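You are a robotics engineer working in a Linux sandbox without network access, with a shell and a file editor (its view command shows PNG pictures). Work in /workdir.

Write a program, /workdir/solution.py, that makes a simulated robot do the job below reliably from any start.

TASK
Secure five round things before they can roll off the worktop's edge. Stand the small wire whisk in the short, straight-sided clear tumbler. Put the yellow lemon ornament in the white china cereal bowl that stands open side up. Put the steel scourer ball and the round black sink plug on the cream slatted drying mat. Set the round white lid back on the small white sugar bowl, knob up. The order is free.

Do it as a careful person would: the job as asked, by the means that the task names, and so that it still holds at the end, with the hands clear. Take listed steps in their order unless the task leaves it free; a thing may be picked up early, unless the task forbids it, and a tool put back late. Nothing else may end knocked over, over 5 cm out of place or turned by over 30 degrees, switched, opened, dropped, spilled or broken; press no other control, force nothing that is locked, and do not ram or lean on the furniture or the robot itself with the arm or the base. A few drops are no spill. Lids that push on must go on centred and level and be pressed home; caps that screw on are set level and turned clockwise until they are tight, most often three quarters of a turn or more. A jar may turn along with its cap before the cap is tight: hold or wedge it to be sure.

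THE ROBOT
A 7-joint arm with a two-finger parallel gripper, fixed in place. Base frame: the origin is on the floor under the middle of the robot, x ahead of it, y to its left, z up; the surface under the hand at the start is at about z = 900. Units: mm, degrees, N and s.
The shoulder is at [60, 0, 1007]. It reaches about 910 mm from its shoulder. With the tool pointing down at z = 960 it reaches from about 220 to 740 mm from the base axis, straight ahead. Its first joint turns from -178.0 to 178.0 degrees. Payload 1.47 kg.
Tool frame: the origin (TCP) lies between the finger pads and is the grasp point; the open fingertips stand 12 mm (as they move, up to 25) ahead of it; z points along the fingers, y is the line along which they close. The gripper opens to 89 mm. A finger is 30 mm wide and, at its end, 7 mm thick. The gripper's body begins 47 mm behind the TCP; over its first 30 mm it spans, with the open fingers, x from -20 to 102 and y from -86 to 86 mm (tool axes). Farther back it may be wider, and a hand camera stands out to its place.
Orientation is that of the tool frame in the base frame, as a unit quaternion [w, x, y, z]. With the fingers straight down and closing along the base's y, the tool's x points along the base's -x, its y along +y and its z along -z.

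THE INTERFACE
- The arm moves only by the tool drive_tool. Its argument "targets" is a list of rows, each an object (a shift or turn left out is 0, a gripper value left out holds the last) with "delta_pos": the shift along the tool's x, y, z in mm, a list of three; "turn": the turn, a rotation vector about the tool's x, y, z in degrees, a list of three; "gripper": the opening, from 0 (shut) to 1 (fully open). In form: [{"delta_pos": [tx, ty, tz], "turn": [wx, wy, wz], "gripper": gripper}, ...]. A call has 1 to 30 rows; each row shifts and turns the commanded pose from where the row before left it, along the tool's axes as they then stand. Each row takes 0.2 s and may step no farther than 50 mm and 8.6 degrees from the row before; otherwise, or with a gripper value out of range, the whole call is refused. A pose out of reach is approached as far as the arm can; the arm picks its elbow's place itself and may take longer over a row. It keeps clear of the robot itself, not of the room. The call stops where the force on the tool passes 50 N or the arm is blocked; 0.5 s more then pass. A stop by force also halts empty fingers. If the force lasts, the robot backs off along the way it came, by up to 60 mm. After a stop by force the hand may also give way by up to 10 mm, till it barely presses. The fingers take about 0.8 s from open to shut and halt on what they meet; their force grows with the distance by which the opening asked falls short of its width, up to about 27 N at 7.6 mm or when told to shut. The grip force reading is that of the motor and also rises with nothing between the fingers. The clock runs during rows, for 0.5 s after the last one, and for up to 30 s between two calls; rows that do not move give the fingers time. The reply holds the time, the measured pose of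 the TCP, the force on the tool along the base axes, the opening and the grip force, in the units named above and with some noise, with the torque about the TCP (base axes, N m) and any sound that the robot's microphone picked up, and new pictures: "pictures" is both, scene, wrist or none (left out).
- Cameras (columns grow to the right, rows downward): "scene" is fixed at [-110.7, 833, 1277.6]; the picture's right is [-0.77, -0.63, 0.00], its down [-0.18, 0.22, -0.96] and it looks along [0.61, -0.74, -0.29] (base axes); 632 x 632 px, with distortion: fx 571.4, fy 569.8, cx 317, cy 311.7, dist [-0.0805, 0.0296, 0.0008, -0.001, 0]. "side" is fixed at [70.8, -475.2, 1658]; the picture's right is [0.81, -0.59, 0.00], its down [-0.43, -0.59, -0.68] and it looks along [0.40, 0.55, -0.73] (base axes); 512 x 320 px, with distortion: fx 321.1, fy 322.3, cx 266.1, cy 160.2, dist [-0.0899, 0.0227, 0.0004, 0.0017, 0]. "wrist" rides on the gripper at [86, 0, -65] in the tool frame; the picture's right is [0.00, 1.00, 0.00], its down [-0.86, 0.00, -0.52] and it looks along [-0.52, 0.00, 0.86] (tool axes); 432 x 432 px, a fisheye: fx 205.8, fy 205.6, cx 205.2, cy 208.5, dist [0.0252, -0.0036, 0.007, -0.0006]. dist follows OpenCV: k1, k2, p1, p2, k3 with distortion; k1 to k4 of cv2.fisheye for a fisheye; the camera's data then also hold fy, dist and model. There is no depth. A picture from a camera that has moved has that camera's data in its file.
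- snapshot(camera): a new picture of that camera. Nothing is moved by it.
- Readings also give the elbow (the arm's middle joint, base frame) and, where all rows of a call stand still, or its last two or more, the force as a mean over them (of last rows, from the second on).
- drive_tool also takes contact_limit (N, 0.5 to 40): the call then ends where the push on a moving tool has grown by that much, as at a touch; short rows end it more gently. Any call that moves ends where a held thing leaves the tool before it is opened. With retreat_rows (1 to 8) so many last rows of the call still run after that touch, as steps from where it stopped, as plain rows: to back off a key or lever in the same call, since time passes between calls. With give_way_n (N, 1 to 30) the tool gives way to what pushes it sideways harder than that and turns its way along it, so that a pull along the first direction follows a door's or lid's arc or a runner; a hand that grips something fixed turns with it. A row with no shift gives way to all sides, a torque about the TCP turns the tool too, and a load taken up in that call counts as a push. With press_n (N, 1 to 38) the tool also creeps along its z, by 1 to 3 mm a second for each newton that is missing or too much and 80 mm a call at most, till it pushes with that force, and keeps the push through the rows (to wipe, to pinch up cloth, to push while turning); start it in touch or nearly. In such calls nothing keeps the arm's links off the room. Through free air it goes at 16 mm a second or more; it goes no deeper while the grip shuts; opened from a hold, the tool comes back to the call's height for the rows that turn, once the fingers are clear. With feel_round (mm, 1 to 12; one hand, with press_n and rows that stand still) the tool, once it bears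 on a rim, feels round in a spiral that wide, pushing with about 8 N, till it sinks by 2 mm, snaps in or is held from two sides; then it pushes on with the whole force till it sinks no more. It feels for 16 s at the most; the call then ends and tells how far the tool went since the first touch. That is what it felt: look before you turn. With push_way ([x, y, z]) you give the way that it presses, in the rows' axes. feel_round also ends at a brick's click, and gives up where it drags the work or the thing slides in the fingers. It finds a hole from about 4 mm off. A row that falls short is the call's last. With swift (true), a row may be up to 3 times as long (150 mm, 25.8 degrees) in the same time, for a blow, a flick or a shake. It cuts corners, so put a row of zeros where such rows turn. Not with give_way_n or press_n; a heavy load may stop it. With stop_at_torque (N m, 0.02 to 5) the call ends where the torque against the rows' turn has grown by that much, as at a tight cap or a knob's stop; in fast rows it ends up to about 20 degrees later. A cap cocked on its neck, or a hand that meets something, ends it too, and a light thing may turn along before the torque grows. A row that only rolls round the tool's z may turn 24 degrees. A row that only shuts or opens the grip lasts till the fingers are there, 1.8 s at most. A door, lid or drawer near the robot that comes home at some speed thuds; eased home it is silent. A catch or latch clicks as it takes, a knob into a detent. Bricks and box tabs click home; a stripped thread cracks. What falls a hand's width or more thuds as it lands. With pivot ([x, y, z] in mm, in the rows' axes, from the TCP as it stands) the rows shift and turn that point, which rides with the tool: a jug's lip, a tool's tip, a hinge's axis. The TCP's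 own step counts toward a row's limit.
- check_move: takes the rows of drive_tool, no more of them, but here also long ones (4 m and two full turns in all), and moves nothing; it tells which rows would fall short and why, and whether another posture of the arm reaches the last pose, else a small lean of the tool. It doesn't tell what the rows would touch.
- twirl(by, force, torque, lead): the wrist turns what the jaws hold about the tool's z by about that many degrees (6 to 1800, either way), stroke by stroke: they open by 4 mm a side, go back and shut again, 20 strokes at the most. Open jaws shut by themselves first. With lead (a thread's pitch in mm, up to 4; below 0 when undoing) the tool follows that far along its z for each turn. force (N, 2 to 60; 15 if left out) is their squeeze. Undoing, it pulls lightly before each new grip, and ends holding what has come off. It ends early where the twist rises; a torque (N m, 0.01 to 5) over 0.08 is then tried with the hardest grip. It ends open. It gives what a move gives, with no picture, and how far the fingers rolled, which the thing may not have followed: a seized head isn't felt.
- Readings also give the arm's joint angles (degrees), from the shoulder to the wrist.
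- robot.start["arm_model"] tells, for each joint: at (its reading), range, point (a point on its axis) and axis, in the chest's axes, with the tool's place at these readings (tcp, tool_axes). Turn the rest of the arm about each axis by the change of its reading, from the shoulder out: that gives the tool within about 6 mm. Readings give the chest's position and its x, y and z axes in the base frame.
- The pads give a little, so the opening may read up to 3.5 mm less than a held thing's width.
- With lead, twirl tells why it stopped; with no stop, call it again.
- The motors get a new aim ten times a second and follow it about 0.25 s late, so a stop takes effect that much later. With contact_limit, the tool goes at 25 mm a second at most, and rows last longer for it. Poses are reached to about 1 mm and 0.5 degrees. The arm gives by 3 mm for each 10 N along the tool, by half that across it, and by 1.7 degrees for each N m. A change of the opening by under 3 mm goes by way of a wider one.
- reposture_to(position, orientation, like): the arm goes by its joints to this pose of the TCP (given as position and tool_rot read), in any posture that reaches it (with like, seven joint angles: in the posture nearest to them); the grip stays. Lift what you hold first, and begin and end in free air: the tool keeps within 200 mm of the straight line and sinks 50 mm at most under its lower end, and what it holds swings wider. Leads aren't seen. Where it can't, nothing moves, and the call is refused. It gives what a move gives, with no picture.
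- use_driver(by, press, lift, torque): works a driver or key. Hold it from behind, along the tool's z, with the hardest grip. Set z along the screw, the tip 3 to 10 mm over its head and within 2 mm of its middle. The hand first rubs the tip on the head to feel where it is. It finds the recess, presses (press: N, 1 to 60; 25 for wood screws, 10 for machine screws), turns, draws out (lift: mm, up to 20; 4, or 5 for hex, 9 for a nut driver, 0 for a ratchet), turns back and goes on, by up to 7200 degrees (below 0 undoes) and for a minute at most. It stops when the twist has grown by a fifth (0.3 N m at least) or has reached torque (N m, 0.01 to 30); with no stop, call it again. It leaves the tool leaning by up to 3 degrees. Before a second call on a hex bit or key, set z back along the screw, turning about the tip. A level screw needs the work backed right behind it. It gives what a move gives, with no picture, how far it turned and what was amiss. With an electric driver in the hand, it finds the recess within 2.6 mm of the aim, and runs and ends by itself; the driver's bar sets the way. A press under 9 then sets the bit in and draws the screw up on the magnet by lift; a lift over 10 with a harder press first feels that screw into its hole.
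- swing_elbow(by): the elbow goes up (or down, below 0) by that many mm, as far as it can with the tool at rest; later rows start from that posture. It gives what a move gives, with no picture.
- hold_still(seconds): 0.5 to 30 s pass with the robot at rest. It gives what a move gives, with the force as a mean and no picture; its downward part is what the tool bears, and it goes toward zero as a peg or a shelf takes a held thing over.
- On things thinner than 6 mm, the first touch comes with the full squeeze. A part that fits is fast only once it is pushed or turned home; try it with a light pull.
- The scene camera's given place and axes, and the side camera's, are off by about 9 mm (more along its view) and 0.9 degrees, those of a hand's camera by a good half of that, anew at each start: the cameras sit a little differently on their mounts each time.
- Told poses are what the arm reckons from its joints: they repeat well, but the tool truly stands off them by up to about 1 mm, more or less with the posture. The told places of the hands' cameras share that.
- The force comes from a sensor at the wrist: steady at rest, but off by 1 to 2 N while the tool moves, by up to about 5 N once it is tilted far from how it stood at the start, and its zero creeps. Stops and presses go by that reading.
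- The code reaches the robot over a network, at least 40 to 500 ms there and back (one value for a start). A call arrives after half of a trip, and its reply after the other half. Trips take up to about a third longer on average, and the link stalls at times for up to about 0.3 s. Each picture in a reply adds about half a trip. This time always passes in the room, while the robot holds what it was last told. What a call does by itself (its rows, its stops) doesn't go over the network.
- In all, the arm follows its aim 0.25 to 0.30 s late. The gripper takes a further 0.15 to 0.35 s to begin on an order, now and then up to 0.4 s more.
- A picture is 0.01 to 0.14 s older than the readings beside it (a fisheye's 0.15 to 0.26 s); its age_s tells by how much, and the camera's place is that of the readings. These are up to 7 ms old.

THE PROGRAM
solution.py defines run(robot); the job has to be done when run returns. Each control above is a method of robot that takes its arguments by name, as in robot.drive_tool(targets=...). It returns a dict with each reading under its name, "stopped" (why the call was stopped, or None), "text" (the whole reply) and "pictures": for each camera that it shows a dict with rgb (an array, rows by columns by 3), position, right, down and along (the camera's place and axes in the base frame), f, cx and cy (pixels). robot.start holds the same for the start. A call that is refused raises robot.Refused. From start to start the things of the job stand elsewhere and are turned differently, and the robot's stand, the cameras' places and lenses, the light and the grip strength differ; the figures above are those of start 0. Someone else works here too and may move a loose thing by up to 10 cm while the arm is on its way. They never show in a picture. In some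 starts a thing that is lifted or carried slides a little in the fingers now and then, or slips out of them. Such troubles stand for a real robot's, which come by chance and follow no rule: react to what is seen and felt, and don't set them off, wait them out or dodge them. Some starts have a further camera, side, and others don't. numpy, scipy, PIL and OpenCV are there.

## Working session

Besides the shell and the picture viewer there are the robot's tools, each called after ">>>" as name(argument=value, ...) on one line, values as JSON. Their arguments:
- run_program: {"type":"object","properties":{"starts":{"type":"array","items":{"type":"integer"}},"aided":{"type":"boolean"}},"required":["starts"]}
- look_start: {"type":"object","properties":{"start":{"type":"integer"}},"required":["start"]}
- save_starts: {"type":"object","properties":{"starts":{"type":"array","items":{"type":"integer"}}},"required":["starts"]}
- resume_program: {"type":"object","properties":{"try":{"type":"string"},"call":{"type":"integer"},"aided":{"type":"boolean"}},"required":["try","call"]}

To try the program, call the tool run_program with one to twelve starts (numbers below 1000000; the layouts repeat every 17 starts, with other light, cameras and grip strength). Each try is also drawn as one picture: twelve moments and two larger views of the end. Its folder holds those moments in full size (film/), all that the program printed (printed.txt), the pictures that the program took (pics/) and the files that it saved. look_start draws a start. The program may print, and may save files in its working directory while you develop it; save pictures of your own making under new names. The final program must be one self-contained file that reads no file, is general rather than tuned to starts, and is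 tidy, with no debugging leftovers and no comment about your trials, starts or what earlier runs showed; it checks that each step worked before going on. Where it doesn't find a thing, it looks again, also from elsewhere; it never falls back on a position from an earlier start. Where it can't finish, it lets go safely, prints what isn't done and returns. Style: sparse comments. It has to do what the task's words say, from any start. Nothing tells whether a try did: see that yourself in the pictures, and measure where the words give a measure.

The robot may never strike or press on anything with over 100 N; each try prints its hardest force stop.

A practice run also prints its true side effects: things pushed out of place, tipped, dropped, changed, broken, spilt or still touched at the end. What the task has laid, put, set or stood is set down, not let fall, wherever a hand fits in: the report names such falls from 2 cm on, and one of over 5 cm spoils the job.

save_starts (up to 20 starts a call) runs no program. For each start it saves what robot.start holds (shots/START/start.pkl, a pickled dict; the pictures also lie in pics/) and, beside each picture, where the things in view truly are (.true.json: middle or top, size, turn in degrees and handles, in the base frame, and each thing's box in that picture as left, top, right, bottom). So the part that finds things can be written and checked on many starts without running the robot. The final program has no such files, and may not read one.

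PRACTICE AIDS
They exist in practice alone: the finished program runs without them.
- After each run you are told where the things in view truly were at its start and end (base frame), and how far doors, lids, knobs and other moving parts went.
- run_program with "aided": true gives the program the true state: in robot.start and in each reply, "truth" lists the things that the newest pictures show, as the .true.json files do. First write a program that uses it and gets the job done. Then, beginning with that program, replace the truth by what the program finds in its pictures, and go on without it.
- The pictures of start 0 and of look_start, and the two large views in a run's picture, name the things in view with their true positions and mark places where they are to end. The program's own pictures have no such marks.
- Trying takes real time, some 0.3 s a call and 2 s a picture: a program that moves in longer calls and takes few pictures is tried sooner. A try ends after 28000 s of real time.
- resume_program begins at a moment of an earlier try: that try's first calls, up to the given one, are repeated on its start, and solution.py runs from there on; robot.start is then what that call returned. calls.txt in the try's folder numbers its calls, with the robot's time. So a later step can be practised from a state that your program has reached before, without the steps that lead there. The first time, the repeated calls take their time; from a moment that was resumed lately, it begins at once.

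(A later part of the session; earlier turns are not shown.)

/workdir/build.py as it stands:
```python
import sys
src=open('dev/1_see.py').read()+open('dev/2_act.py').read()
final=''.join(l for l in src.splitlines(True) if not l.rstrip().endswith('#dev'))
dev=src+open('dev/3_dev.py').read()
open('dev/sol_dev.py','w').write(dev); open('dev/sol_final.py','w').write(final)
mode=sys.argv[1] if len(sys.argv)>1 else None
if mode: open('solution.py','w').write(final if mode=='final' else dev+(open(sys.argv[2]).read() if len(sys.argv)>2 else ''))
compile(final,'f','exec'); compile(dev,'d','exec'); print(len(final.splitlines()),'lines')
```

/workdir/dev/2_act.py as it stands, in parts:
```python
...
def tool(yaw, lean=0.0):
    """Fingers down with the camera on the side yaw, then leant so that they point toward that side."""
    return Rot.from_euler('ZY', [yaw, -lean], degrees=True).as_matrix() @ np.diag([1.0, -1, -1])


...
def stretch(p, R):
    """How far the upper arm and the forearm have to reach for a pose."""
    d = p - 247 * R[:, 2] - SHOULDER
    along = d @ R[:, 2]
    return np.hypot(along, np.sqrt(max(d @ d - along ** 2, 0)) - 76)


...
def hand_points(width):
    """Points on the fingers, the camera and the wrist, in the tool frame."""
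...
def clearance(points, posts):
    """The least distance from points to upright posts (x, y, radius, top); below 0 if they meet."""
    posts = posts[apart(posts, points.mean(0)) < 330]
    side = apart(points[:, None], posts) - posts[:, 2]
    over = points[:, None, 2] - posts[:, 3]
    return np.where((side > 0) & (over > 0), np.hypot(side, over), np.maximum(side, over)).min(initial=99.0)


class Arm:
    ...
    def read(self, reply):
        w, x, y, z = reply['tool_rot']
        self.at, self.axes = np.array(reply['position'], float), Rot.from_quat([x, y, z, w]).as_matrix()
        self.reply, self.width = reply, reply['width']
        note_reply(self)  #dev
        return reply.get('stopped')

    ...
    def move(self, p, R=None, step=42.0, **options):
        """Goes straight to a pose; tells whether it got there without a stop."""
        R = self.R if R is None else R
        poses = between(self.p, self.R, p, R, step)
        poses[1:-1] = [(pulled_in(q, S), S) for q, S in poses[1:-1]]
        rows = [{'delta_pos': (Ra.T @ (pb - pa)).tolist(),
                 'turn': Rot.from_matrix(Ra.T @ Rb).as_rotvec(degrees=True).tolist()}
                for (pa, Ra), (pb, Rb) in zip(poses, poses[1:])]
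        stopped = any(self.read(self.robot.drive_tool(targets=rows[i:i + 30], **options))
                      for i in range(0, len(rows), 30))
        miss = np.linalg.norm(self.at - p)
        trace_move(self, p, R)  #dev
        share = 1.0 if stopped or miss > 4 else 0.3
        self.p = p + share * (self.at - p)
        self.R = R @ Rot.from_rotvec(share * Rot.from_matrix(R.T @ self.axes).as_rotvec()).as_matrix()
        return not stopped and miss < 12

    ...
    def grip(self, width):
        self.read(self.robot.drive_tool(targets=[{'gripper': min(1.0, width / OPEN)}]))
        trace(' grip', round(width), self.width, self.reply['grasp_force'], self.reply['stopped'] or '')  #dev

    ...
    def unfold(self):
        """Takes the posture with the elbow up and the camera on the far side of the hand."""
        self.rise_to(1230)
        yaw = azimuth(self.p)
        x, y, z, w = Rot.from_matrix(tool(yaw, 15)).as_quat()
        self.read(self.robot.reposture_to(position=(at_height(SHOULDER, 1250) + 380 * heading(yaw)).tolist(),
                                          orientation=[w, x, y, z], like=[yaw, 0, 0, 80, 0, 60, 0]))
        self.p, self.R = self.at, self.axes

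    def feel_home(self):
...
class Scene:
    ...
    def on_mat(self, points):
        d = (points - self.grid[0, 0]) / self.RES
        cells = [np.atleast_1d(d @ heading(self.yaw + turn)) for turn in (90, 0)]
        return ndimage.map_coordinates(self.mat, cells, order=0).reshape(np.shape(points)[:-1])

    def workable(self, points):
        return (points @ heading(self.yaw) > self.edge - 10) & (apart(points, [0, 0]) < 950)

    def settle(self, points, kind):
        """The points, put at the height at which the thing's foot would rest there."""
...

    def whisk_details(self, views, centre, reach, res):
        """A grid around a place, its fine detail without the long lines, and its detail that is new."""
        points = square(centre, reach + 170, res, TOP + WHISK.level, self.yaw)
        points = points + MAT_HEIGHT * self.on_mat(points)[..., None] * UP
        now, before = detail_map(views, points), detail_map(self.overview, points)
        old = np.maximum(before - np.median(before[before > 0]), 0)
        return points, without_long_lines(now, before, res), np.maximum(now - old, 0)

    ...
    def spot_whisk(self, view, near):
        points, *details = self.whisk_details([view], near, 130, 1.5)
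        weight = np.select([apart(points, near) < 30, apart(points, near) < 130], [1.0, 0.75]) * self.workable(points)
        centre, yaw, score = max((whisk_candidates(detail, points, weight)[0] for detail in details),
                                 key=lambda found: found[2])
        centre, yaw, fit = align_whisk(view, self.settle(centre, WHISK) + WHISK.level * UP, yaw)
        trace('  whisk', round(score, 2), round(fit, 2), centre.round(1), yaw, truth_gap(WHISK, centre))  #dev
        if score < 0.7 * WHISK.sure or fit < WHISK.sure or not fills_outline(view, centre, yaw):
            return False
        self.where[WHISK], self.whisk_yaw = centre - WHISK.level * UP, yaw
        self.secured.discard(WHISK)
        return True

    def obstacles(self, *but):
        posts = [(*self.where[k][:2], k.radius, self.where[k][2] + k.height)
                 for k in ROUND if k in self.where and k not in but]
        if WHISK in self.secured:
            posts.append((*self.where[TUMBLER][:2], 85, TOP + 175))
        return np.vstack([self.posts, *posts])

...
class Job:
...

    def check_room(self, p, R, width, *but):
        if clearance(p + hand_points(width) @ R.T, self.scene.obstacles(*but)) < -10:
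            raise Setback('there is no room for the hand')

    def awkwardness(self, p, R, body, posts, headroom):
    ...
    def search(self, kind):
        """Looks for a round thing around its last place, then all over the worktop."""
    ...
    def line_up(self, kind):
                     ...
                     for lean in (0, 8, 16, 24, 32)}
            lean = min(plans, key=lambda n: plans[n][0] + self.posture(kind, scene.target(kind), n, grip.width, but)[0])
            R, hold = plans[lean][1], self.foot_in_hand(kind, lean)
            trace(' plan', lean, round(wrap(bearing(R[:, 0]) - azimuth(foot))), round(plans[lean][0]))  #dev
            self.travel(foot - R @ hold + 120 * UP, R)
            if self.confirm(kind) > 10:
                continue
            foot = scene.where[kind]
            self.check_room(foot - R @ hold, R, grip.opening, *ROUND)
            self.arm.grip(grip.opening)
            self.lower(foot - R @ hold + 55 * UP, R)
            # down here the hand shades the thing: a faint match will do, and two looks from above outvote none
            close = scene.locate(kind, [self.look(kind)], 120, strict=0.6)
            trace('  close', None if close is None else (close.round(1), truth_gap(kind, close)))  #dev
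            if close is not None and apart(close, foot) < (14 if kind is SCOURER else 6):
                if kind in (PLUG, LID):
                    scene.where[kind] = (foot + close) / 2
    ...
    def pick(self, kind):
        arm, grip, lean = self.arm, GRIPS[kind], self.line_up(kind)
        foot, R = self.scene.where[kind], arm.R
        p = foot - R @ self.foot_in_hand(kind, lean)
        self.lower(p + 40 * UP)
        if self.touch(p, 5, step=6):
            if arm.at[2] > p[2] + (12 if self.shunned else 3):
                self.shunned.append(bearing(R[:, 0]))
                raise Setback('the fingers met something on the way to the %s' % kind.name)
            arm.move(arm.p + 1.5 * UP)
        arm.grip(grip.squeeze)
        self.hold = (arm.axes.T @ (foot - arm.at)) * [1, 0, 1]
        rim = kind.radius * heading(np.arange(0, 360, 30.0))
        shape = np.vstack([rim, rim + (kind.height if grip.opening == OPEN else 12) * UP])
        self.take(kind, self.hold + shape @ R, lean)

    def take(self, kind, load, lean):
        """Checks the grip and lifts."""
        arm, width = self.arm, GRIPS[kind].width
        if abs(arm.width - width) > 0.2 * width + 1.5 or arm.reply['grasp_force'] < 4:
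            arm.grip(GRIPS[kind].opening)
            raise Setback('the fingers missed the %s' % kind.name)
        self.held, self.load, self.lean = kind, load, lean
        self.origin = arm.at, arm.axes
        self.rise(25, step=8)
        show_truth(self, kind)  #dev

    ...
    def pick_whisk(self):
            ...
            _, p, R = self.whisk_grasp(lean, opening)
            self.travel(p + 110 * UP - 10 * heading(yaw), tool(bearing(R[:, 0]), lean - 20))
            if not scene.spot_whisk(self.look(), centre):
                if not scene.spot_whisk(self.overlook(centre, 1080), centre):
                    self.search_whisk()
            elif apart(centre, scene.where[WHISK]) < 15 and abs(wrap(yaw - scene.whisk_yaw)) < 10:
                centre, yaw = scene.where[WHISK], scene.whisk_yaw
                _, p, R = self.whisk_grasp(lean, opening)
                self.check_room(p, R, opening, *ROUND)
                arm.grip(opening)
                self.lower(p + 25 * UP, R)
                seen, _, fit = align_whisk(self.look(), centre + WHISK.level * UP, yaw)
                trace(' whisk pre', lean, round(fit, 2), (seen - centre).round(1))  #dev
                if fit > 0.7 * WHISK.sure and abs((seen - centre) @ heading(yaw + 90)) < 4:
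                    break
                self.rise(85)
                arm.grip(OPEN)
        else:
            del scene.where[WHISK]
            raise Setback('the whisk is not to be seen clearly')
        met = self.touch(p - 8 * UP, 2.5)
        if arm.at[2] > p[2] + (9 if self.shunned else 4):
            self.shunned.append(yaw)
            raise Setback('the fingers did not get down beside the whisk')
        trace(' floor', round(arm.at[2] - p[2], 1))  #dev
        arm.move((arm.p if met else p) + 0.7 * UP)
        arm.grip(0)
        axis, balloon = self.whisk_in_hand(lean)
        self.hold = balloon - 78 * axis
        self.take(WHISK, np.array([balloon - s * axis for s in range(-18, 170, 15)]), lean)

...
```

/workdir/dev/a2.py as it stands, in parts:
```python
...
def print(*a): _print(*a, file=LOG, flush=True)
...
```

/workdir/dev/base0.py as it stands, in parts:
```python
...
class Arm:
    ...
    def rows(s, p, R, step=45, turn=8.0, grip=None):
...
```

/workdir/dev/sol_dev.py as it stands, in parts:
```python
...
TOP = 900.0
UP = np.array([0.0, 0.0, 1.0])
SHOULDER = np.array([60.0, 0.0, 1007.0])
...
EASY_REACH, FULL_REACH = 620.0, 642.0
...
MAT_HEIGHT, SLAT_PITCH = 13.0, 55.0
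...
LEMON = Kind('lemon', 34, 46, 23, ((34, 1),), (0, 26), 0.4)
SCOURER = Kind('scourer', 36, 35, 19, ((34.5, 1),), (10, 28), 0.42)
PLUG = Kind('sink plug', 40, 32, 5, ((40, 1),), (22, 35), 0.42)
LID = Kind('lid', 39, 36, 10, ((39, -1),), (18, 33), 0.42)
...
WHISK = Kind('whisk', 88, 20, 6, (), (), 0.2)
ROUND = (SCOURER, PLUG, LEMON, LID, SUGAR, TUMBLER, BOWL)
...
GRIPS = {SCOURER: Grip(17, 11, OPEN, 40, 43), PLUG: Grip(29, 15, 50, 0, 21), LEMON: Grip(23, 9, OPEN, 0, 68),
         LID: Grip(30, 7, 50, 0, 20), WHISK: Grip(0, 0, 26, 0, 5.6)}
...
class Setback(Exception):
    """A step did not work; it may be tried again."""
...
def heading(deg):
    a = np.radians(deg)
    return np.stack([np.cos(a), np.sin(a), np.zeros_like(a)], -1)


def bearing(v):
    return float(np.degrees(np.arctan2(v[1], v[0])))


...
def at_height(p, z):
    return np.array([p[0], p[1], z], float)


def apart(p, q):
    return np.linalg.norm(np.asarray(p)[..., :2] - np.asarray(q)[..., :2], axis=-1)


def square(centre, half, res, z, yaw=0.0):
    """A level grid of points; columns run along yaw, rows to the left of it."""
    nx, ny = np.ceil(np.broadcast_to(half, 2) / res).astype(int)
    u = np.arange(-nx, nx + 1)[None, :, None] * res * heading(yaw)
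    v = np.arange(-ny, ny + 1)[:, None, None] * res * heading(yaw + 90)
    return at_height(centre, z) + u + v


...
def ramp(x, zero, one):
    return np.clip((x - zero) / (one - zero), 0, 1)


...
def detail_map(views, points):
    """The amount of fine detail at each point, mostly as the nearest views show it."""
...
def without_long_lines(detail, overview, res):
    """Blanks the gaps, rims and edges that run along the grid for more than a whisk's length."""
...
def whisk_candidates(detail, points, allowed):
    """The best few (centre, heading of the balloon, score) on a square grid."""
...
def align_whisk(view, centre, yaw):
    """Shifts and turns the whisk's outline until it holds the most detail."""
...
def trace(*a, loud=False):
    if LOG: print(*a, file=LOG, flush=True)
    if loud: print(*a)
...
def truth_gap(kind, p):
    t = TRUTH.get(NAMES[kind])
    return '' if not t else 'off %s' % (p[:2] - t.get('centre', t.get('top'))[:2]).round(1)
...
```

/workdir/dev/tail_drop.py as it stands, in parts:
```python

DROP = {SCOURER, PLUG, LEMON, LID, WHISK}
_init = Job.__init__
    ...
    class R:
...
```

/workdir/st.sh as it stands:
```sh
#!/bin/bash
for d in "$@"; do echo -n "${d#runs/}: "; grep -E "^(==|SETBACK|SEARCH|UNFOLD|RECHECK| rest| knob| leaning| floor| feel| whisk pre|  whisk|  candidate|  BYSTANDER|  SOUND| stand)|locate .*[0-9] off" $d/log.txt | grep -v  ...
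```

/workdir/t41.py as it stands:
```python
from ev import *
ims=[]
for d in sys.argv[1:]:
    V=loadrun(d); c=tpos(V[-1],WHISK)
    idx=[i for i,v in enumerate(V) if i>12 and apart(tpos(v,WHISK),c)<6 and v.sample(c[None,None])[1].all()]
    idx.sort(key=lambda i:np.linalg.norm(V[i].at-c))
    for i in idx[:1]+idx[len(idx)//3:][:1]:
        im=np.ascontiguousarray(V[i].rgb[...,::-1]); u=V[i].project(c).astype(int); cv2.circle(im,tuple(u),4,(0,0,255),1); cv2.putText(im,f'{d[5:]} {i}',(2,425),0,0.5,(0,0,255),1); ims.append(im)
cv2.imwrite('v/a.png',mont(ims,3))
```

```bash
cd /workdir && python - <<'E'
p='dev/2_act.py'; s=open(p).read()
a=s.index('    def whisk_details('); b=s.index("        centre, yaw, fit = align_whisk(view, self.settle(centre")
s=s[:a]+'''    def details(self, views, centre, reach, res):
        """A grid around a place, and the fine detail on it in these views and in the overview."""
        points = square(centre, reach + 170, res, TOP + WHISK.level, self.yaw)
        points = points + MAT_HEIGHT * self.on_mat(points)[..., None] * UP
        return points, detail_map(views, points), detail_map(self.overview, points)

    def whisk_places(self, views, only_new=False):
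        """The likeliest places of the whisk on the whole worktop."""
        centre = (self.edge + 250) * heading(self.yaw)
        points, now, before = self.details(views, centre, 760, self.RES)
        detail = np.maximum(now - before, 0) if only_new else without_long_lines(now, before, self.RES)
        weight = 1 - 0.6 * ramp(points @ heading(self.yaw) - self.edge, 320, 420)
        found = whisk_candidates(detail, points, weight * self.workable(points) * (apart(points, centre) < 760))
        trace('  candidates', only_new, [(round(score, 2), truth_gap(WHISK, place)) for place, _, score in found])  #dev
        return [place for place, _, score in found if score > 0.03]

    def spot_whisk(self, view, near):
        points, now, before = self.details([view], near, 130, 1.5)
        new = np.maximum(now - np.maximum(before - np.median(before[before > 0]), 0), 0)
        weight = np.select([apart(points, near) < 30, apart(points, near) < 130], [1.0, 0.75]) * self.workable(points)
        found = [whisk_candidates(detail, points, weight)[0] for detail in (without_long_lines(now, before, 1.5), new)]
        centre, yaw, score = max(found, key=lambda candidate: candidate[2])
'''+s[b:]
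open(p,'w').write(s)
E
python build.py dev dev/tail_whisk.py
```

```text
1240 lines
```

>>> run_program(starts=[47,49,50,53,54,55], aided=true)

```text
start 47: the program ran to its end; ended at 478 s after 147 calls; force stops 0; side effects: mini whisk on the floor; picture: runs/014_start47/film.png
truly, at the start (base frame, mm): mini whisk middle [332.0, 484.0, 908.0], turned -42.0 degrees; tumbler middle [449.0, 412.0, 946.0], turned 67.0 degrees; lemon ornament middle [370.0, 291.0, 923.0], turned 51.0 degrees; dirty bowl top [760.0, 397.0, 908.0], turned -121.0 degrees; steel scourer middle [571.0, 269.0, 917.0], turned 24.0 degrees; drying mat top [311.0, 665.0, 914.0], turned -45.0 degrees; sink plug middle [461.0, 143.0, 916.0], turned -21.0 degrees; sugar bowl lid middle [728.0, -76.0, 918.0], turned 28.0 degrees; sugar bowl middle [627.0, 103.0, 932.0], turned -47.0 degrees
truly, at the end (base frame, mm): mini whisk middle [55.0, 219.0, 6.0], turned 87.0 degrees; tumbler middle [449.0, 412.0, 946.0], turned 67.0 degrees; lemon ornament middle [370.0, 291.0, 923.0], turned 51.0 degrees; dirty bowl top [760.0, 397.0, 908.0], turned -121.0 degrees; steel scourer middle [571.0, 269.0, 917.0], turned 24.0 degrees; drying mat top [311.0, 665.0, 914.0], turned -45.0 degrees; sink plug middle [461.0, 143.0, 916.0], turned -21.0 degrees; sugar bowl lid middle [728.0, -76.0, 918.0], turned 28.0 degrees; sugar bowl middle [627.0, 103.0, 932.0], turned -47.0 degrees; tulip glass middle [228.0, 697.0, 980.0], turned -45.0 degrees; mat slat middle [182.0, 570.0, 907.0], turned to 1.6 degrees (shut 0.0, open 178.0); mat slat middle [221.0, 609.0, 907.0], turned to 1.6 degrees (shut 0.0, open 178.0); mat slat middle [260.0, 647.0, 908.0], turned to 0.1 degrees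 (shut 0.0, open 178.0); stone drying mat middle [299.0, 686.0, 908.0], turned -45.0 degrees; mat slat middle [337.0, 725.0, 908.0], turned to -0.1 degrees (shut 0.0, open 178.0); chopping board middle [461.0, 695.0, 977.0], turned -45.0 degrees
truly, parts that move: mat slat turns from 0 (shut) to 178 (open) degrees: 1.6 at the start, 1.6 to 1.6 on the way, 1.6 at the end; mat slat turns from 0 (shut) to 178 (open) degrees: 1.6 at the start, 1.6 to 1.6 on the way, 1.6 at the end; mat slat turns from 0 (shut) to 178 (open) degrees: 0.1 at the start, 0.1 to 0.1 on the way, 0.1 at the end; pull spout slides from 0 (shut) to 5 (open) mm: -0 at the start, -0 to -0 on the way, -0 at the end; mat slat turns from 0 (shut) to 178 (open) degrees: 0.1 at the start, 0.1 to 0.1 on the way, 0.1 at the end; mat slat turns from 0 (shut) to 178 (open) degrees: -0.1 at the start, -0.1 to -0.1 on the way, -0.1 at the end; spout turns from 0 (shut) to 65 (open) degrees: -0 at the start, -0 to -0 on the way, -0 at the end; tap lever turns from 0 (shut) to 28 (open) degrees: -0 at the start, -0 to -0 on the way, -0 at the end
SETBACK the whisk slipped out
SETBACK the whisk is not to be seen clearly
Not done: the whisk is not secured, as the whisk was not found.

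start 49: the program ran to its end; ended at 261 s after 102 calls; force stops 0; side effects: none; picture: runs/014_start49/film.png
truly, at the start (base frame, mm): mini whisk middle [477.0, 207.0, 908.0], turned -87.0 degrees; tumbler middle [596.0, -9.0, 946.0], turned -90.0 degrees; lemon ornament middle [418.0, 74.0, 923.0], turned 157.0 degrees; dirty bowl top [764.0, -130.0, 908.0], turned -20.0 degrees; steel scourer middle [490.0, -51.0, 917.0], turned 83.0 degrees; drying mat top [590.0, 350.0, 914.0], turned -90.0 degrees; sink plug middle [377.0, -65.0, 916.0], turned 121.0 degrees; sugar bowl lid middle [355.0, -362.0, 918.0], turned -85.0 degrees; sugar bowl middle [510.0, -230.0, 932.0], turned -90.0 degrees; bottle cap middle [780.0, 76.0, 1096.0], turned -90.0 degrees
truly, at the end (base frame, mm): mini whisk middle [591.0, 15.0, 983.0], turned 105.0 degrees; tumbler middle [596.0, -9.0, 946.0], turned -90.0 degrees; lemon ornament middle [417.0, 73.0, 923.0], turned 157.0 degrees; dirty bowl top [764.0, -130.0, 908.0], turned -20.0 degrees; steel scourer middle [490.0, -51.0, 917.0], turned 83.0 degrees; drying mat top [590.0, 350.0, 914.0], turned -90.0 degrees; sink plug middle [377.0, -65.0, 916.0], turned 121.0 degrees; sugar bowl lid middle [355.0, -362.0, 918.0], turned -85.0 degrees; sugar bowl middle [510.0, -230.0, 932.0], turned -90.0 degrees; bottle cap middle [780.0, 76.0, 1096.0], turned -90.0 degrees; drink bottle middle [780.0, 76.0, 1002.0], turned -90.0 degrees; chopping board middle [717.0, 265.0, 977.0], turned -90.0 degrees; cereal bowl middle [764.0, -130.0, 934.0], turned -20.0 degrees; bowl middle [716.0, 314.0, 949.0], turned -90.0 degrees; pull spout middle [930.0, -120.0, 1119.0], slid to -0.0 (shut 0.0, open 5.0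); mat slat middle [542.0, 374.0, 908.0], turned to 0.1 degrees (shut 0.0, open 178.0)
truly, parts that move: mat slat turns from 0 (shut) to 178 (open) degrees: 1.6 at the start, 1.6 to 1.6 on the way, 1.6 at the end; mat slat turns from 0 (shut) to 178 (open) degrees: 1.6 at the start, 1.6 to 1.6 on the way, 1.6 at the end; mat slat turns from 0 (shut) to 178 (open) degrees: 0.1 at the start, 0.1 to 0.1 on the way, 0.1 at the end; mat slat turns from 0 (shut) to 178 (open) degrees: -0.1 at the start, -0.1 to -0.1 on the way, -0.1 at the end; pull spout slides from 0 (shut) to 5 (open) mm: -0 at the start, -0 to -0 on the way, -0 at the end; spray bottle trigger turns from 0 (shut) to 20 (open) degrees: -0 at the start, -0 to -0 on the way, -0 at the end; mat slat turns from 0 (shut) to 178 (open) degrees: -0.1 at the start, -0.1 to 0.1 on the way, 0.1 at the end
SETBACK the whisk slipped out
SETBACK the fingers did not get down beside the whisk

start 50: the program ran to its end; ended at 324 s after 120 calls; force stops 0; side effects: none; picture: runs/014_start50/film.png
truly, at the start (base frame, mm): mini whisk middle [261.0, 555.0, 908.0], turned -42.0 degrees; tumbler middle [386.0, 547.0, 946.0], turned -130.0 degrees; lemon ornament middle [508.0, 358.0, 923.0], turned 45.0 degrees; dirty bowl top [652.0, 464.0, 908.0], turned 12.0 degrees; steel scourer middle [375.0, 304.0, 917.0], turned -45.0 degrees; drying mat top [240.0, 735.0, 914.0], turned -45.0 degrees; sink plug middle [438.0, 226.0, 916.0], turned -45.0 degrees; sugar bowl lid middle [600.0, 17.0, 918.0], turned -53.0 degrees; sugar bowl middle [634.0, 223.0, 932.0], turned -142.0 degrees
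truly, at the end (base frame, mm): mini whisk middle [371.0, 568.0, 982.0], turned 69.0 degrees; tumbler middle [386.0, 547.0, 946.0], turned -130.0 degrees; lemon ornament middle [508.0, 358.0, 923.0], turned 45.0 degrees; dirty bowl top [652.0, 464.0, 908.0], turned 12.0 degrees; steel scourer middle [375.0, 304.0, 917.0], turned -45.0 degrees; drying mat top [240.0, 735.0, 914.0], turned -45.0 degrees; sink plug middle [438.0, 226.0, 916.0], turned -45.0 degrees; sugar bowl lid middle [600.0, 17.0, 918.0], turned -53.0 degrees; sugar bowl middle [634.0, 223.0, 932.0], turned -142.0 degrees; bottle cap middle [568.0, 676.0, 1096.0], turned -45.0 degrees; chopping board middle [390.0, 765.0, 977.0], turned -45.0 degrees; drink bottle middle [568.0, 676.0, 1002.0], turned -45.0 degrees; tulip glass middle [157.0, 767.0, 980.0], turned -45.0 degrees; mat slat middle [150.0, 679.0, 907.0], turned to 1.6 degrees (shut 0.0, open 178.0); mat slat middle [189.0, 718.0, 908.0], turned to 0.1 degrees (shut 0.0, open 178.0); bowl middle [355.0, 799.0, 949.0], turned -45.0 degrees
truly, parts that move: mat slat turns from 0 (shut) to 178 (open) degrees: 1.6 at the start, 1.6 to 1.6 on the way, 1.6 at the end; mat slat turns from 0 (shut) to 178 (open) degrees: 1.6 at the start, 1.6 to 1.6 on the way, 1.6 at the end; mat slat turns from 0 (shut) to 178 (open) degrees: 0.1 at the start, 0.1 to 0.1 on the way, 0.1 at the end; pull spout slides from 0 (shut) to 5 (open) mm: -0 at the start, -0 to -0 on the way, -0 at the end; mat slat turns from 0 (shut) to 178 (open) degrees: -0.1 at the start, -0.1 to -0.1 on the way, -0.1 at the end; start button slides from 0 (shut) to 2 (open) mm: -0 at the start, -0 to -0 on the way, -0 at the end; power button slides from 0 (shut) to 2 (open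) mm: -0 at the start, -0 to -0 on the way, -0 at the end; mat slat turns from 0 (shut) to 178 (open) degrees: 0.1 at the start, 0.1 to 0.1 on the way, 0.1 at the end
SETBACK the whisk slipped out
SETBACK the whisk did not reach the bottom of the tumbler

start 53: the program ran to its end; ended at 214 s after 82 calls; force stops 0; side effects: none; picture: runs/014_start53/film.png
truly, at the start (base frame, mm): mini whisk middle [261.0, 484.0, 908.0], turned -42.0 degrees; tumbler middle [422.0, 473.0, 946.0], turned 57.0 degrees; lemon ornament middle [199.0, 313.0, 923.0], turned 135.0 degrees; dirty bowl top [617.0, 404.0, 908.0], turned -43.0 degrees; steel scourer middle [375.0, 233.0, 917.0], turned -45.0 degrees; drying mat top [240.0, 665.0, 914.0], turned -45.0 degrees; sink plug middle [463.0, 182.0, 916.0], turned 39.0 degrees; sugar bowl lid middle [663.0, 102.0, 918.0], turned 6.0 degrees; sugar bowl middle [518.0, 33.0, 932.0], turned 101.0 degrees
truly, at the end (base frame, mm): mini whisk middle [405.0, 491.0, 982.0], turned -137.0 degrees; tumbler middle [422.0, 473.0, 946.0], turned 57.0 degrees; lemon ornament middle [199.0, 313.0, 923.0], turned 135.0 degrees; dirty bowl top [617.0, 404.0, 908.0], turned -43.0 degrees; steel scourer middle [375.0, 233.0, 917.0], turned -45.0 degrees; drying mat top [240.0, 665.0, 914.0], turned -45.0 degrees; sink plug middle [463.0, 182.0, 916.0], turned 39.0 degrees; sugar bowl lid middle [663.0, 102.0, 918.0], turned 6.0 degrees; sugar bowl middle [518.0, 33.0, 932.0], turned 101.0 degrees; bottle cap middle [568.0, 606.0, 1096.0], turned -45.0 degrees; chopping board middle [390.0, 695.0, 977.0], turned -45.0 degrees; drink bottle middle [568.0, 606.0, 1002.0], turned -45.0 degrees; cereal bowl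 middle [617.0, 404.0, 934.0], turned -43.0 degrees; bowl middle [355.0, 728.0, 949.0], turned -45.0 degrees; tulip glass middle [157.0, 697.0, 980.0], turned -45.0 degrees; mat slat middle [189.0, 648.0, 908.0], turned to 0.1 degrees (shut 0.0, open 178.0)
truly, parts that move: mat slat turns from 0 (shut) to 178 (open) degrees: 1.6 at the start, 1.6 to 1.6 on the way, 1.6 at the end; mat slat turns from 0 (shut) to 178 (open) degrees: 1.6 at the start, 1.6 to 1.6 on the way, 1.6 at the end; mat slat turns from 0 (shut) to 178 (open) degrees: 0.1 at the start, 0.1 to 0.1 on the way, 0.1 at the end; mat slat turns from 0 (shut) to 178 (open) degrees: -0.1 at the start, -0.1 to -0.1 on the way, -0.1 at the end; pull spout slides from 0 (shut) to 5 (open) mm: -0 at the start, -0 to -0 on the way, -0 at the end; mat slat turns from 0 (shut) to 178 (open) degrees: 0.1 at the start, 0.1 to 0.1 on the way, 0.1 at the end
SETBACK the whisk slipped out

start 54: the program ran to its end; ended at 291 s after 109 calls; force stops 0; side effects: mini whisk was dropped, not set down; picture: runs/014_start54/film.png
truly, at the start (base frame, mm): mini whisk middle [484.0, -191.0, 908.0], turned -132.0 degrees; tumbler middle [506.0, -435.0, 946.0], turned -36.0 degrees; lemon ornament middle [380.0, -264.0, 923.0], turned -172.0 degrees; dirty bowl top [400.0, -598.0, 908.0], turned 47.0 degrees; steel scourer middle [203.0, -315.0, 917.0], turned -168.0 degrees; drying mat top [665.0, -170.0, 914.0], turned -135.0 degrees; sink plug middle [295.0, -394.0, 916.0], turned -114.0 degrees; sugar bowl lid middle [206.0, -508.0, 918.0], turned 3.0 degrees; sugar bowl middle [49.0, -653.0, 932.0], turned -29.0 degrees
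truly, at the end (base frame, mm): mini whisk middle [487.0, -196.0, 913.0], turned 25.0 degrees; tumbler middle [506.0, -435.0, 946.0], turned -36.0 degrees; lemon ornament middle [380.0, -264.0, 923.0], turned -172.0 degrees; dirty bowl top [400.0, -598.0, 908.0], turned 47.0 degrees; steel scourer middle [203.0, -315.0, 917.0], turned -168.0 degrees; drying mat top [665.0, -170.0, 914.0], turned -135.0 degrees; sink plug middle [295.0, -394.0, 916.0], turned -114.0 degrees; sugar bowl lid middle [206.0, -508.0, 918.0], turned 3.0 degrees; sugar bowl middle [49.0, -653.0, 932.0], turned -29.0 degrees; tulip glass middle [697.0, -87.0, 980.0], turned -135.0 degrees; mat slat middle [570.0, -41.0, 907.0], turned to 1.6 degrees (shut 0.0, open 178.0); mat slat middle [609.0, -80.0, 907.0], turned to 1.6 degrees (shut 0.0, open 178.0); mat slat middle [647.0, -119.0, 908.0], turned to 0.0 degrees (shut 0.0, open 178.0); chopping board middle [695.0, -320.0, 977.0], turned -135.0 degrees; stone drying mat middle [686.0, -157.0, 908.0], turned -135.0 degrees; bowl middle [728.0, -284.0, 949.0], turned -135.0 degrees
truly, parts that move: mat slat turns from 0 (shut) to 178 (open) degrees: 1.6 at the start, 1.6 to 1.6 on the way, 1.6 at the end; mat slat turns from 0 (shut) to 178 (open) degrees: 1.6 at the start, 1.6 to 1.6 on the way, 1.6 at the end; mat slat turns from 0 (shut) to 178 (open) degrees: 0.1 at the start, 0 to 0.1 on the way, 0 at the end; mat slat turns from 0 (shut) to 178 (open) degrees: -0.1 at the start, -0.1 to -0 on the way, -0 at the end; pull spout slides from 0 (shut) to 5 (open) mm: -0 at the start, -0 to -0 on the way, -0 at the end; spray bottle trigger turns from 0 (shut) to 20 (open) degrees: -0 at the start, -0 to -0 on the way, -0 at the end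; mat slat turns from 0 (shut) to 178 (open) degrees: 0.1 at the start, 0.1 to 0.1 on the way, 0.1 at the end
SETBACK the whisk slipped out
SETBACK the fingers did not get down beside the whisk
SETBACK the fingers did not get down beside the whisk
SETBACK the fingers did not get down beside the whisk
SETBACK the fingers did not get down beside the whisk
SETBACK the fingers did not get down beside the whisk
SETBACK the fingers did not get down beside the whisk
SETBACK the fingers did not get down beside the whisk
Not done: the whisk is not secured, as the fingers did not get down beside the whisk.

start 55: the program ran to its end; ended at 229 s after 89 calls; force stops 0; side effects: mini whisk was dropped, not set down; picture: runs/014_start55/film.png
truly, at the start (base frame, mm): mini whisk middle [261.0, 555.0, 908.0], turned -42.0 degrees; tumbler middle [457.0, 592.0, 946.0], turned -142.0 degrees; lemon ornament middle [306.0, 417.0, 923.0], turned 135.0 degrees; dirty bowl top [668.0, 472.0, 908.0], turned -173.0 degrees; steel scourer middle [363.0, 297.0, 917.0], turned -36.0 degrees; drying mat top [240.0, 735.0, 914.0], turned -45.0 degrees; sink plug middle [523.0, 137.0, 916.0], turned -24.0 degrees; sugar bowl lid middle [736.0, 62.0, 918.0], turned 133.0 degrees; sugar bowl middle [519.0, 341.0, 932.0], turned 124.0 degrees
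truly, at the end (base frame, mm): mini whisk middle [398.0, 558.0, 910.0], turned -71.0 degrees; tumbler middle [457.0, 592.0, 946.0], turned -142.0 degrees; lemon ornament middle [306.0, 417.0, 923.0], turned 135.0 degrees; dirty bowl top [668.0, 472.0, 908.0], turned -173.0 degrees; steel scourer middle [363.0, 297.0, 917.0], turned -36.0 degrees; drying mat top [240.0, 735.0, 914.0], turned -45.0 degrees; sink plug middle [523.0, 137.0, 916.0], turned -24.0 degrees; sugar bowl lid middle [736.0, 62.0, 918.0], turned 133.0 degrees; sugar bowl middle [519.0, 341.0, 932.0], turned 124.0 degrees; bottle cap middle [568.0, 676.0, 1096.0], turned -45.0 degrees; chopping board middle [390.0, 765.0, 977.0], turned -45.0 degrees; drink bottle middle [568.0, 676.0, 1002.0], turned -45.0 degrees; mat slat middle [150.0, 679.0, 907.0], turned to 1.6 degrees (shut 0.0, open 178.0); mat slat middle [111.0, 640.0, 907.0], turned to 1.6 degrees (shut 0.0, open 178.0); tulip glass middle [157.0, 767.0, 980.0], turned -45.0 degrees; mat slat middle [189.0, 718.0, 908.0], turned to 0.1 degrees (shut 0.0, open 178.0)
truly, parts that move: mat slat turns from 0 (shut) to 178 (open) degrees: 1.6 at the start, 0.1 to 1.6 on the way, 1.6 at the end; mat slat turns from 0 (shut) to 178 (open) degrees: 1.6 at the start, 1.6 to 1.6 on the way, 1.6 at the end; mat slat turns from 0 (shut) to 178 (open) degrees: 1.6 at the start, 1.6 to 1.6 on the way, 1.6 at the end; mat slat turns from 0 (shut) to 178 (open) degrees: 0.1 at the start, 0.1 to 0.1 on the way, 0.1 at the end; pull spout slides from 0 (shut) to 5 (open) mm: -0 at the start, -0 to -0 on the way, -0 at the end; mat slat turns from 0 (shut) to 178 (open) degrees: -0.1 at the start, -0.1 to -0.1 on the way, -0.1 at the end
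SETBACK the whisk slipped out
Not finished: row 7 steps farther than a row can; nothing moved.
```

```bash
cd /workdir && N=45 ./st.sh runs/014_start5[045] | cut -c1-900; tail -12 runs/014_start55/log.txt | cut -c1-200; grep -B12 "did not reach" runs/014_start50/log.txt | sed -E 's/ J .*\]//' | cut -c1-160;  grep -B3 "did not get down" runs/014_start54/log.txt | grep " go " | grep stopped | sed -E 's/ J .*\]//' | cut -c1-100; python t41.py runs/014_start54 runs/014_start55; cp v/a.png v/b.png; grep -n "shot\|DROP" runs/014_start50/log.txt | tail -18 | cut -c1-130
```

```text
014_start50: =whisk|SEARCH whisk|c False [(0.17, 'off [-0.8 -0.6]'), (0.12, 'off [-385.5  344.4]'), (0.|w 0.31 0.38|w 0.35 0.38|pre 35 0.32|floor 1.0|stand roll -122|SETBACK the whisk slipped out|=whisk|SEARCH whisk|w 0.07 0.2|w 0.09 0.19|c True [(0.13, 'off [5.9 7.9]'), (0.02, 'off [  3.  109.8]'), (0.01, '|w 0.18 0.23|w 0.15 0.24|pre 35 0.26|floor -5.6|stand roll -122|r -8.8|SETBACK the whisk did not reach the bottom of the tumbler|=whisk|SEARCH whisk|w 0.15 0.23|w 0.14 0.24|pre 35 0.26|floor -6.7|stand roll -122|r -5.4|leaning 0.4|
014_start54: =whisk|SEARCH whisk|c False [(0.24, 'off [-8.8  7.2]'), (0.12, 'off [182.1  51. ]'), (0.1,|w 0.34 0.44|w 0.35 0.43|pre 35 0.36|floor 1.3|stand roll -122|SETBACK the whisk slipped out|=whisk|SEARCH whisk|w 0.12 0.31|w 0.17 0.26|w 0.32 0.38|pre 35 0.37|SETBACK the fingers did not get down beside the whisk|=whisk|w 0.33 0.38|pre 35 0.45|SETBACK the fingers did not get down beside the whisk|=whisk|w 0.32 0.37|pre 35 0.45|SETBACK the fingers did not get down beside the whisk|=whisk|w 0.34 0.38|pre 35 0.37|SETBACK the fingers did not get down beside the whisk|=whisk|w 0.32 0.37|pre 35 0.47|SETBACK the fingers did not get down beside the whisk|=whisk|w 0.34 0.37|pre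 35 0.44|SETBACK the fingers did not get down beside the whisk|=whisk|w 0.31 0.37|pre 35 0.37|SETBACK the fingers did not get down beside the whisk|
014_start55: =whisk|SEARCH whisk|c False [(0.11, 'off [-5.   0.8]'), (0.09, 'off [-372.7  343. ]'), (0.|w 0.33 0.36|w 0.3 0.36|pre 25 0.36|floor 2.2|stand roll -165|SETBACK the whisk slipped out|=whisk|leaning -0.04|leaning 0.05|SEARCH whisk|w 0.1 0.16|w 0.13 0.19|c True [(0.12, 'off [0.8 2. ]'), (0.01, 'off [ 39.  -81.4]'), (0.01, '|w 0.19 0.19|w 0.19 0.24|w 0.17 0.23|
 go 202.0 [ 307.9  544.9 1090. ] err [ 0.6 -1.1 -0.1] 0.2 F [0.1, -0.4, 0.0] w 88.4 0.0 J [78, 12, -13, 86, 1, 66, 5] 
 go 204.2 [ 307.9  544.9 1050. ] err [0.  0.1 0.1] 0.2 F [0.1, -0.2, 0.4] w 88.4 0.1 J [77, 12, -13, 93, 1, 60, 5] 
 shot 29 search_whisk/overlook
  whisk 0.19 0.24 [398.4 560.2 906. ] 289.00000000000307 off [0.4 2.2]
 go 211.2 [ 307.9  544.9 1100. ] err [-0.2 -0.1  0.1] 0.3 F [-0.4, -0.2, 0.0] w 88.4 0.1 J [77, 12, -12, 84, 0, 68, 6] 
 go 215.8 [ 343.1  532.  1100. ] err [-0.2  0.1  0.1] 0.3 F [-0.4, 0.0, 0.2] w 88.4 0.0 J [75, 39, -28, 40, 14, 105, 127] 
 go 219.1 [ 358.6  561.2 1039.2] err [-0.2 -0.3  0.1] 0.2 F [-0.3, 0.1, 0.0] w 88.4 0.0 J [74, 44, -27, 42, 14, 98, 127] 
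 shot 30 pick_whisk
  whisk 0.17 0.23 [398.  562.6 906. ] 289.00000000000307 off [-0.   4.6]
 grip 26 25.5 0.1 
 go 228.8 [ 314.9  479.  1180. ] err [-0.4 -0.2  1. ] 0.1 F [-0.1, 0.0, -0.1] w 25.5 0.0 J [76, 30, -28, 40, 10, 114, 127] 
cpu 102.424957731
  true [120.0, 463.0, 934.0] 135 [911.0, 958.0]
 stand roll -122
 go 218.5 [  96.4  433.2 1148.2] err [-0.6 -0.8 -0.4] 0.1 F [-0.5, 0.5, 0.2] w 5.5 26.6 
 go 223.1 [ 374.4  563.3 1148.2] err [-0.8 -0.5  1. ] 0.3 F [-1.2, 0.8, -0.1] w 5.5 26.9 
 shot 27 place_whisk
  spot tumbler [385.1 546.6 900. ] off [-0.9 -0.4]
 go 225.1 [ 375.4  563.8 1138.2] err [-0.3 -1.   0.7] 0.2 F [-1.1, 0.1, 0.3] w 5.5 26.4 
 go 229.2 [ 375.4  563.8 1054.2] err [-0.6 -0.2  0.3] 0.3 F [-0.8, 0.3, 0.5] w 5.5 27.1 
 go 232.9 [ 375.4  563.8 1024.2] err [-0.3  0.5  5.2] 0.2 F [-0.9, 0.3, 0.7] w 5.5 27.4 stopped in row 16: the force on the tool changed by as much as was asked
 rest -8.8
  true [376.0, 563.0, 988.0] 112 [906.0, 1071.0]
 go 235.1 [ 375.4  563.8 1148.2] err [ 0.  -0.4 -0.1] 0.3 F [-0.8, 0.6, -0.1] w 5.5 27.3 
SETBACK the whisk did not reach the bottom of the tumbler
 go 153.3 [ 471.1 -155.1  921.4] err [ 0.3 -0.  19.4] 0.1 F [-0.4, 0.7, 0.8] w 25.6 0.0 stopped in r
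 go 175.2 [ 471.3 -155.7  921.4] err [ 0.4 -0.2 19.1] 0.3 F [-0.6, 0.2, 1.6] w 12.0 0.0 stopped in r
 go 197.7 [ 471.3 -155.7  921.4] err [ 0.1  0.5 19.5] 0.1 F [-0.7, 0.7, 0.9] w 15.6 0.0 stopped in r
 go 218.9 [ 471.5 -155.9  921.4] err [ 0.1 -0.7 19.4] 0.2 F [-0.6, 0.5, 1.1] w 26.0 0.0 stopped in r
 go 240.7 [ 470.5 -156.1  921.4] err [ 0.  -0.4 19.3] 0.3 F [0.0, 0.3, 1.3] w 11.6 0.1 stopped in ro
 go 263.1 [ 471.3 -155.8  921.4] err [ 0.8  0.3 19.5] 0.1 F [-0.2, 0.9, 1.2] w 16.0 0.0 stopped in r
 go 285.1 [ 471.4 -155.8  921.4] err [-0.5 -0.4 19.2] 0.2 F [-0.3, 0.7, 1.3] w 25.6 0.0 stopped in r
80: shot 16 search_whisk
82: shot 17 search_whisk
84: shot 18 search_whisk
86: shot 19 search_whisk
88: shot 20 search_whisk
90: shot 21 search_whisk
92: shot 22 search_whisk
94: shot 23 search_whisk
98: shot 24 search_whisk/overlook
102: shot 25 pick_whisk
106: shot 26 pick_whisk
117: shot 27 place_whisk
137: shot 28 search_whisk/overlook
141: shot 29 pick_whisk
145: shot 30 pick_whisk
156: shot 31 place_whisk
169: shot 32 is_secured/overlook
171: shot 33 is_secured/overlook
```

View /workdir/v/b.png

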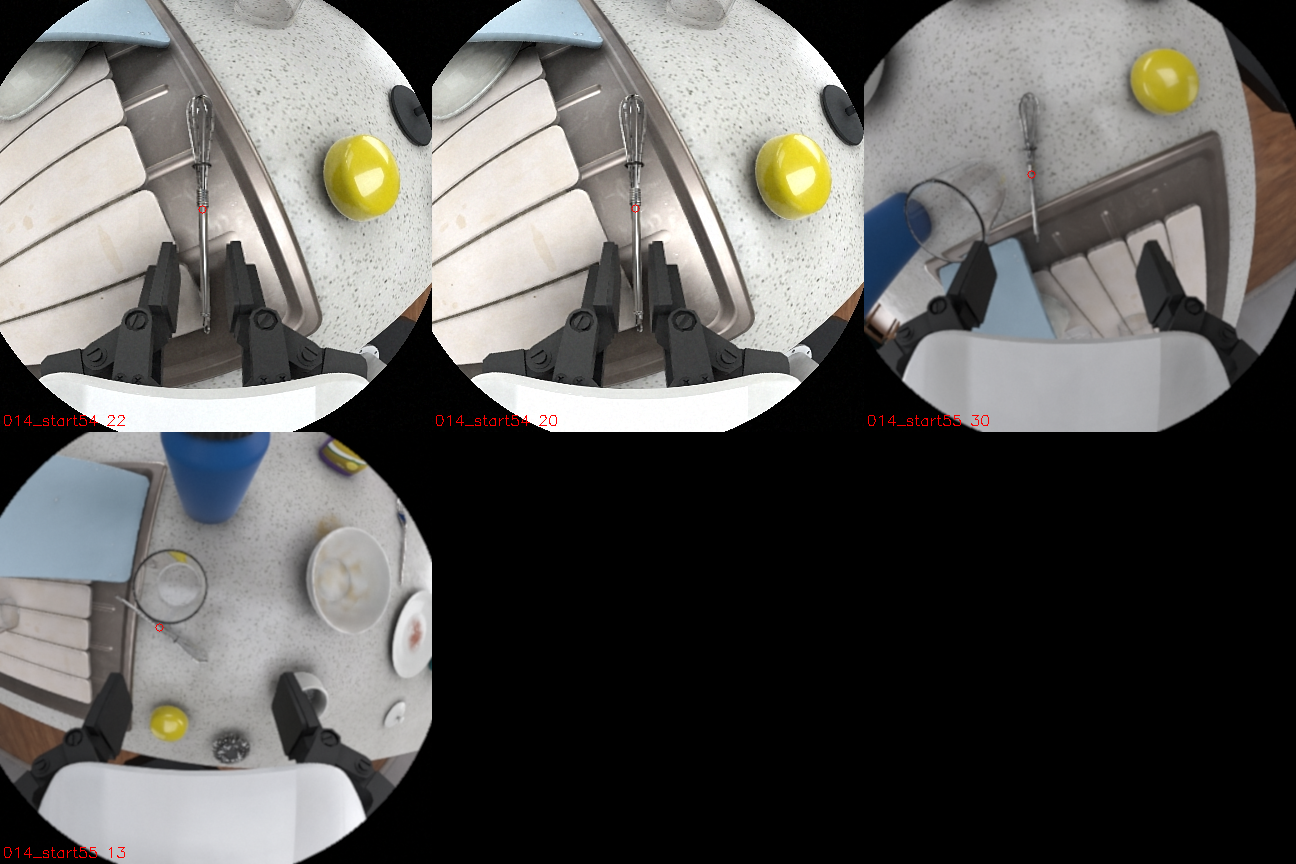

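```bash
cd /workdir && python - <<'E'
p='dev/2_act.py'; s=open(p).read()
def rep(a,b):
    global s
    assert s.count(a)==1,(s.count(a),a); s=s.replace(a,b)
rep('''        rows = [{'delta_pos': (Ra.T @ (pb - pa)).tolist(),
                 'turn': Rot.from_matrix(Ra.T @ Rb).as_rotvec(degrees=True).tolist()}
                for (pa, Ra), (pb, Rb) in zip(poses, poses[1:])]
''','''        rows = []
        for (pa, Ra), (pb, Rb) in zip(poses, poses[1:]):
            parts = int(np.linalg.norm(pb - pa) / 49) + 1
            rows += [{'delta_pos': (Ra.T @ (pb - pa) / parts).tolist()} for _ in range(parts)]
            rows[-1]['turn'] = Rot.from_matrix(Ra.T @ Rb).as_rotvec(degrees=True).tolist()
''')
rep('''        x, y, z, w = Rot.from_matrix(tool(yaw, 15)).as_quat()
        self.read(self.robot.reposture_to(position=(at_height(SHOULDER, 1250) + 380 * heading(yaw)).tolist(),
                                          orientation=[w, x, y, z], like=[yaw, 0, 0, 80, 0, 60, 0]))
        self.p, self.R = self.at, self.axes
''','''        p, R = at_height(SHOULDER, 1250) + 380 * heading(yaw), tool(yaw, 15)
        x, y, z, w = Rot.from_matrix(R).as_quat()
        try:
            self.read(self.robot.reposture_to(position=p.tolist(), orientation=[w, x, y, z],
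                                              like=[yaw, 0, 0, 80, 0, 60, 0]))
            self.p, self.R = self.at, self.axes
        except self.robot.Refused:
            self.move(p, R)
''')
rep('''    def check_room(self, p, R, width, *but):
        if clearance(p + hand_points(width) @ R.T, self.scene.obstacles(*but)) < -10:
            raise Setback('there is no room for the hand')
''','''    def check_room(self, p, R, width):
        if stretch(p, R) > FULL_REACH + 15:
            raise Setback('it is out of reach')
        if clearance(p + hand_points(width) @ R.T, self.scene.obstacles(*ROUND)) < -10:
            raise Setback('there is no room for the hand')
''')
rep("self.check_room(foot - R @ hold, R, grip.opening, *ROUND)","self.check_room(foot - R @ hold, R, grip.opening)")
rep("self.check_room(p, R, opening, *ROUND)","self.check_room(p, R, opening)")
rep("(9 if self.shunned else 4)","min(4 + 5 * len(self.shunned), 15)")
rep('''            arm.grip(GRIPS[kind].opening)
            raise Setback('the fingers missed''','''            arm.grip(GRIPS[kind].opening)
            self.shunned.append(bearing(arm.R[:, 0]))
            raise Setback('the fingers missed''')
rep("self.shunned.append(yaw)","self.shunned.append(bearing(R[:, 0]))")
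open(p,'w').write(s)
t=open('dev/tail_drop.py').read().replace("DROP = {SCOURER, PLUG, LEMON, LID, WHISK}","DROP = {SCOURER, PLUG, LEMON, LID}")
open('dev/tail_round.py','w').write(t)
E
grep -n "FULL_REACH" dev/*.py | grep -v sol_; python - <<'E'
import sys,re,glob; sys.path.insert(0,'/workdir/dev')
import numpy as np
# largest stretch at a grasp so far: from joint 4 values in logs
m=[]
for d in glob.glob('/workdir/runs/01[01]*')+glob.glob('/workdir/runs/00[79]*'):
    prev=None
    for l in open(d+'/log.txt'):
        if l.startswith(' go'): prev=l
        if re.match(r' grip (0|40) ',l) and prev: m.append(abs(eval(re.search(r'J (\[.*?\])',prev)[1])[3]))
print(np.percentile(m,[0,2,10,50]))
E
python build.py dev dev/tail_round.py
```

```text
dev/1_see.py:14:EASY_REACH, FULL_REACH = 620.0, 642.0
dev/2_act.py:37:    while stretch(p, R) > FULL_REACH and apart(p, SHOULDER) > 300:
dev/2_act.py:332:        if stretch(p, R) > FULL_REACH + 15:
[ 74.  78.  85. 131.]
1249 lines
```

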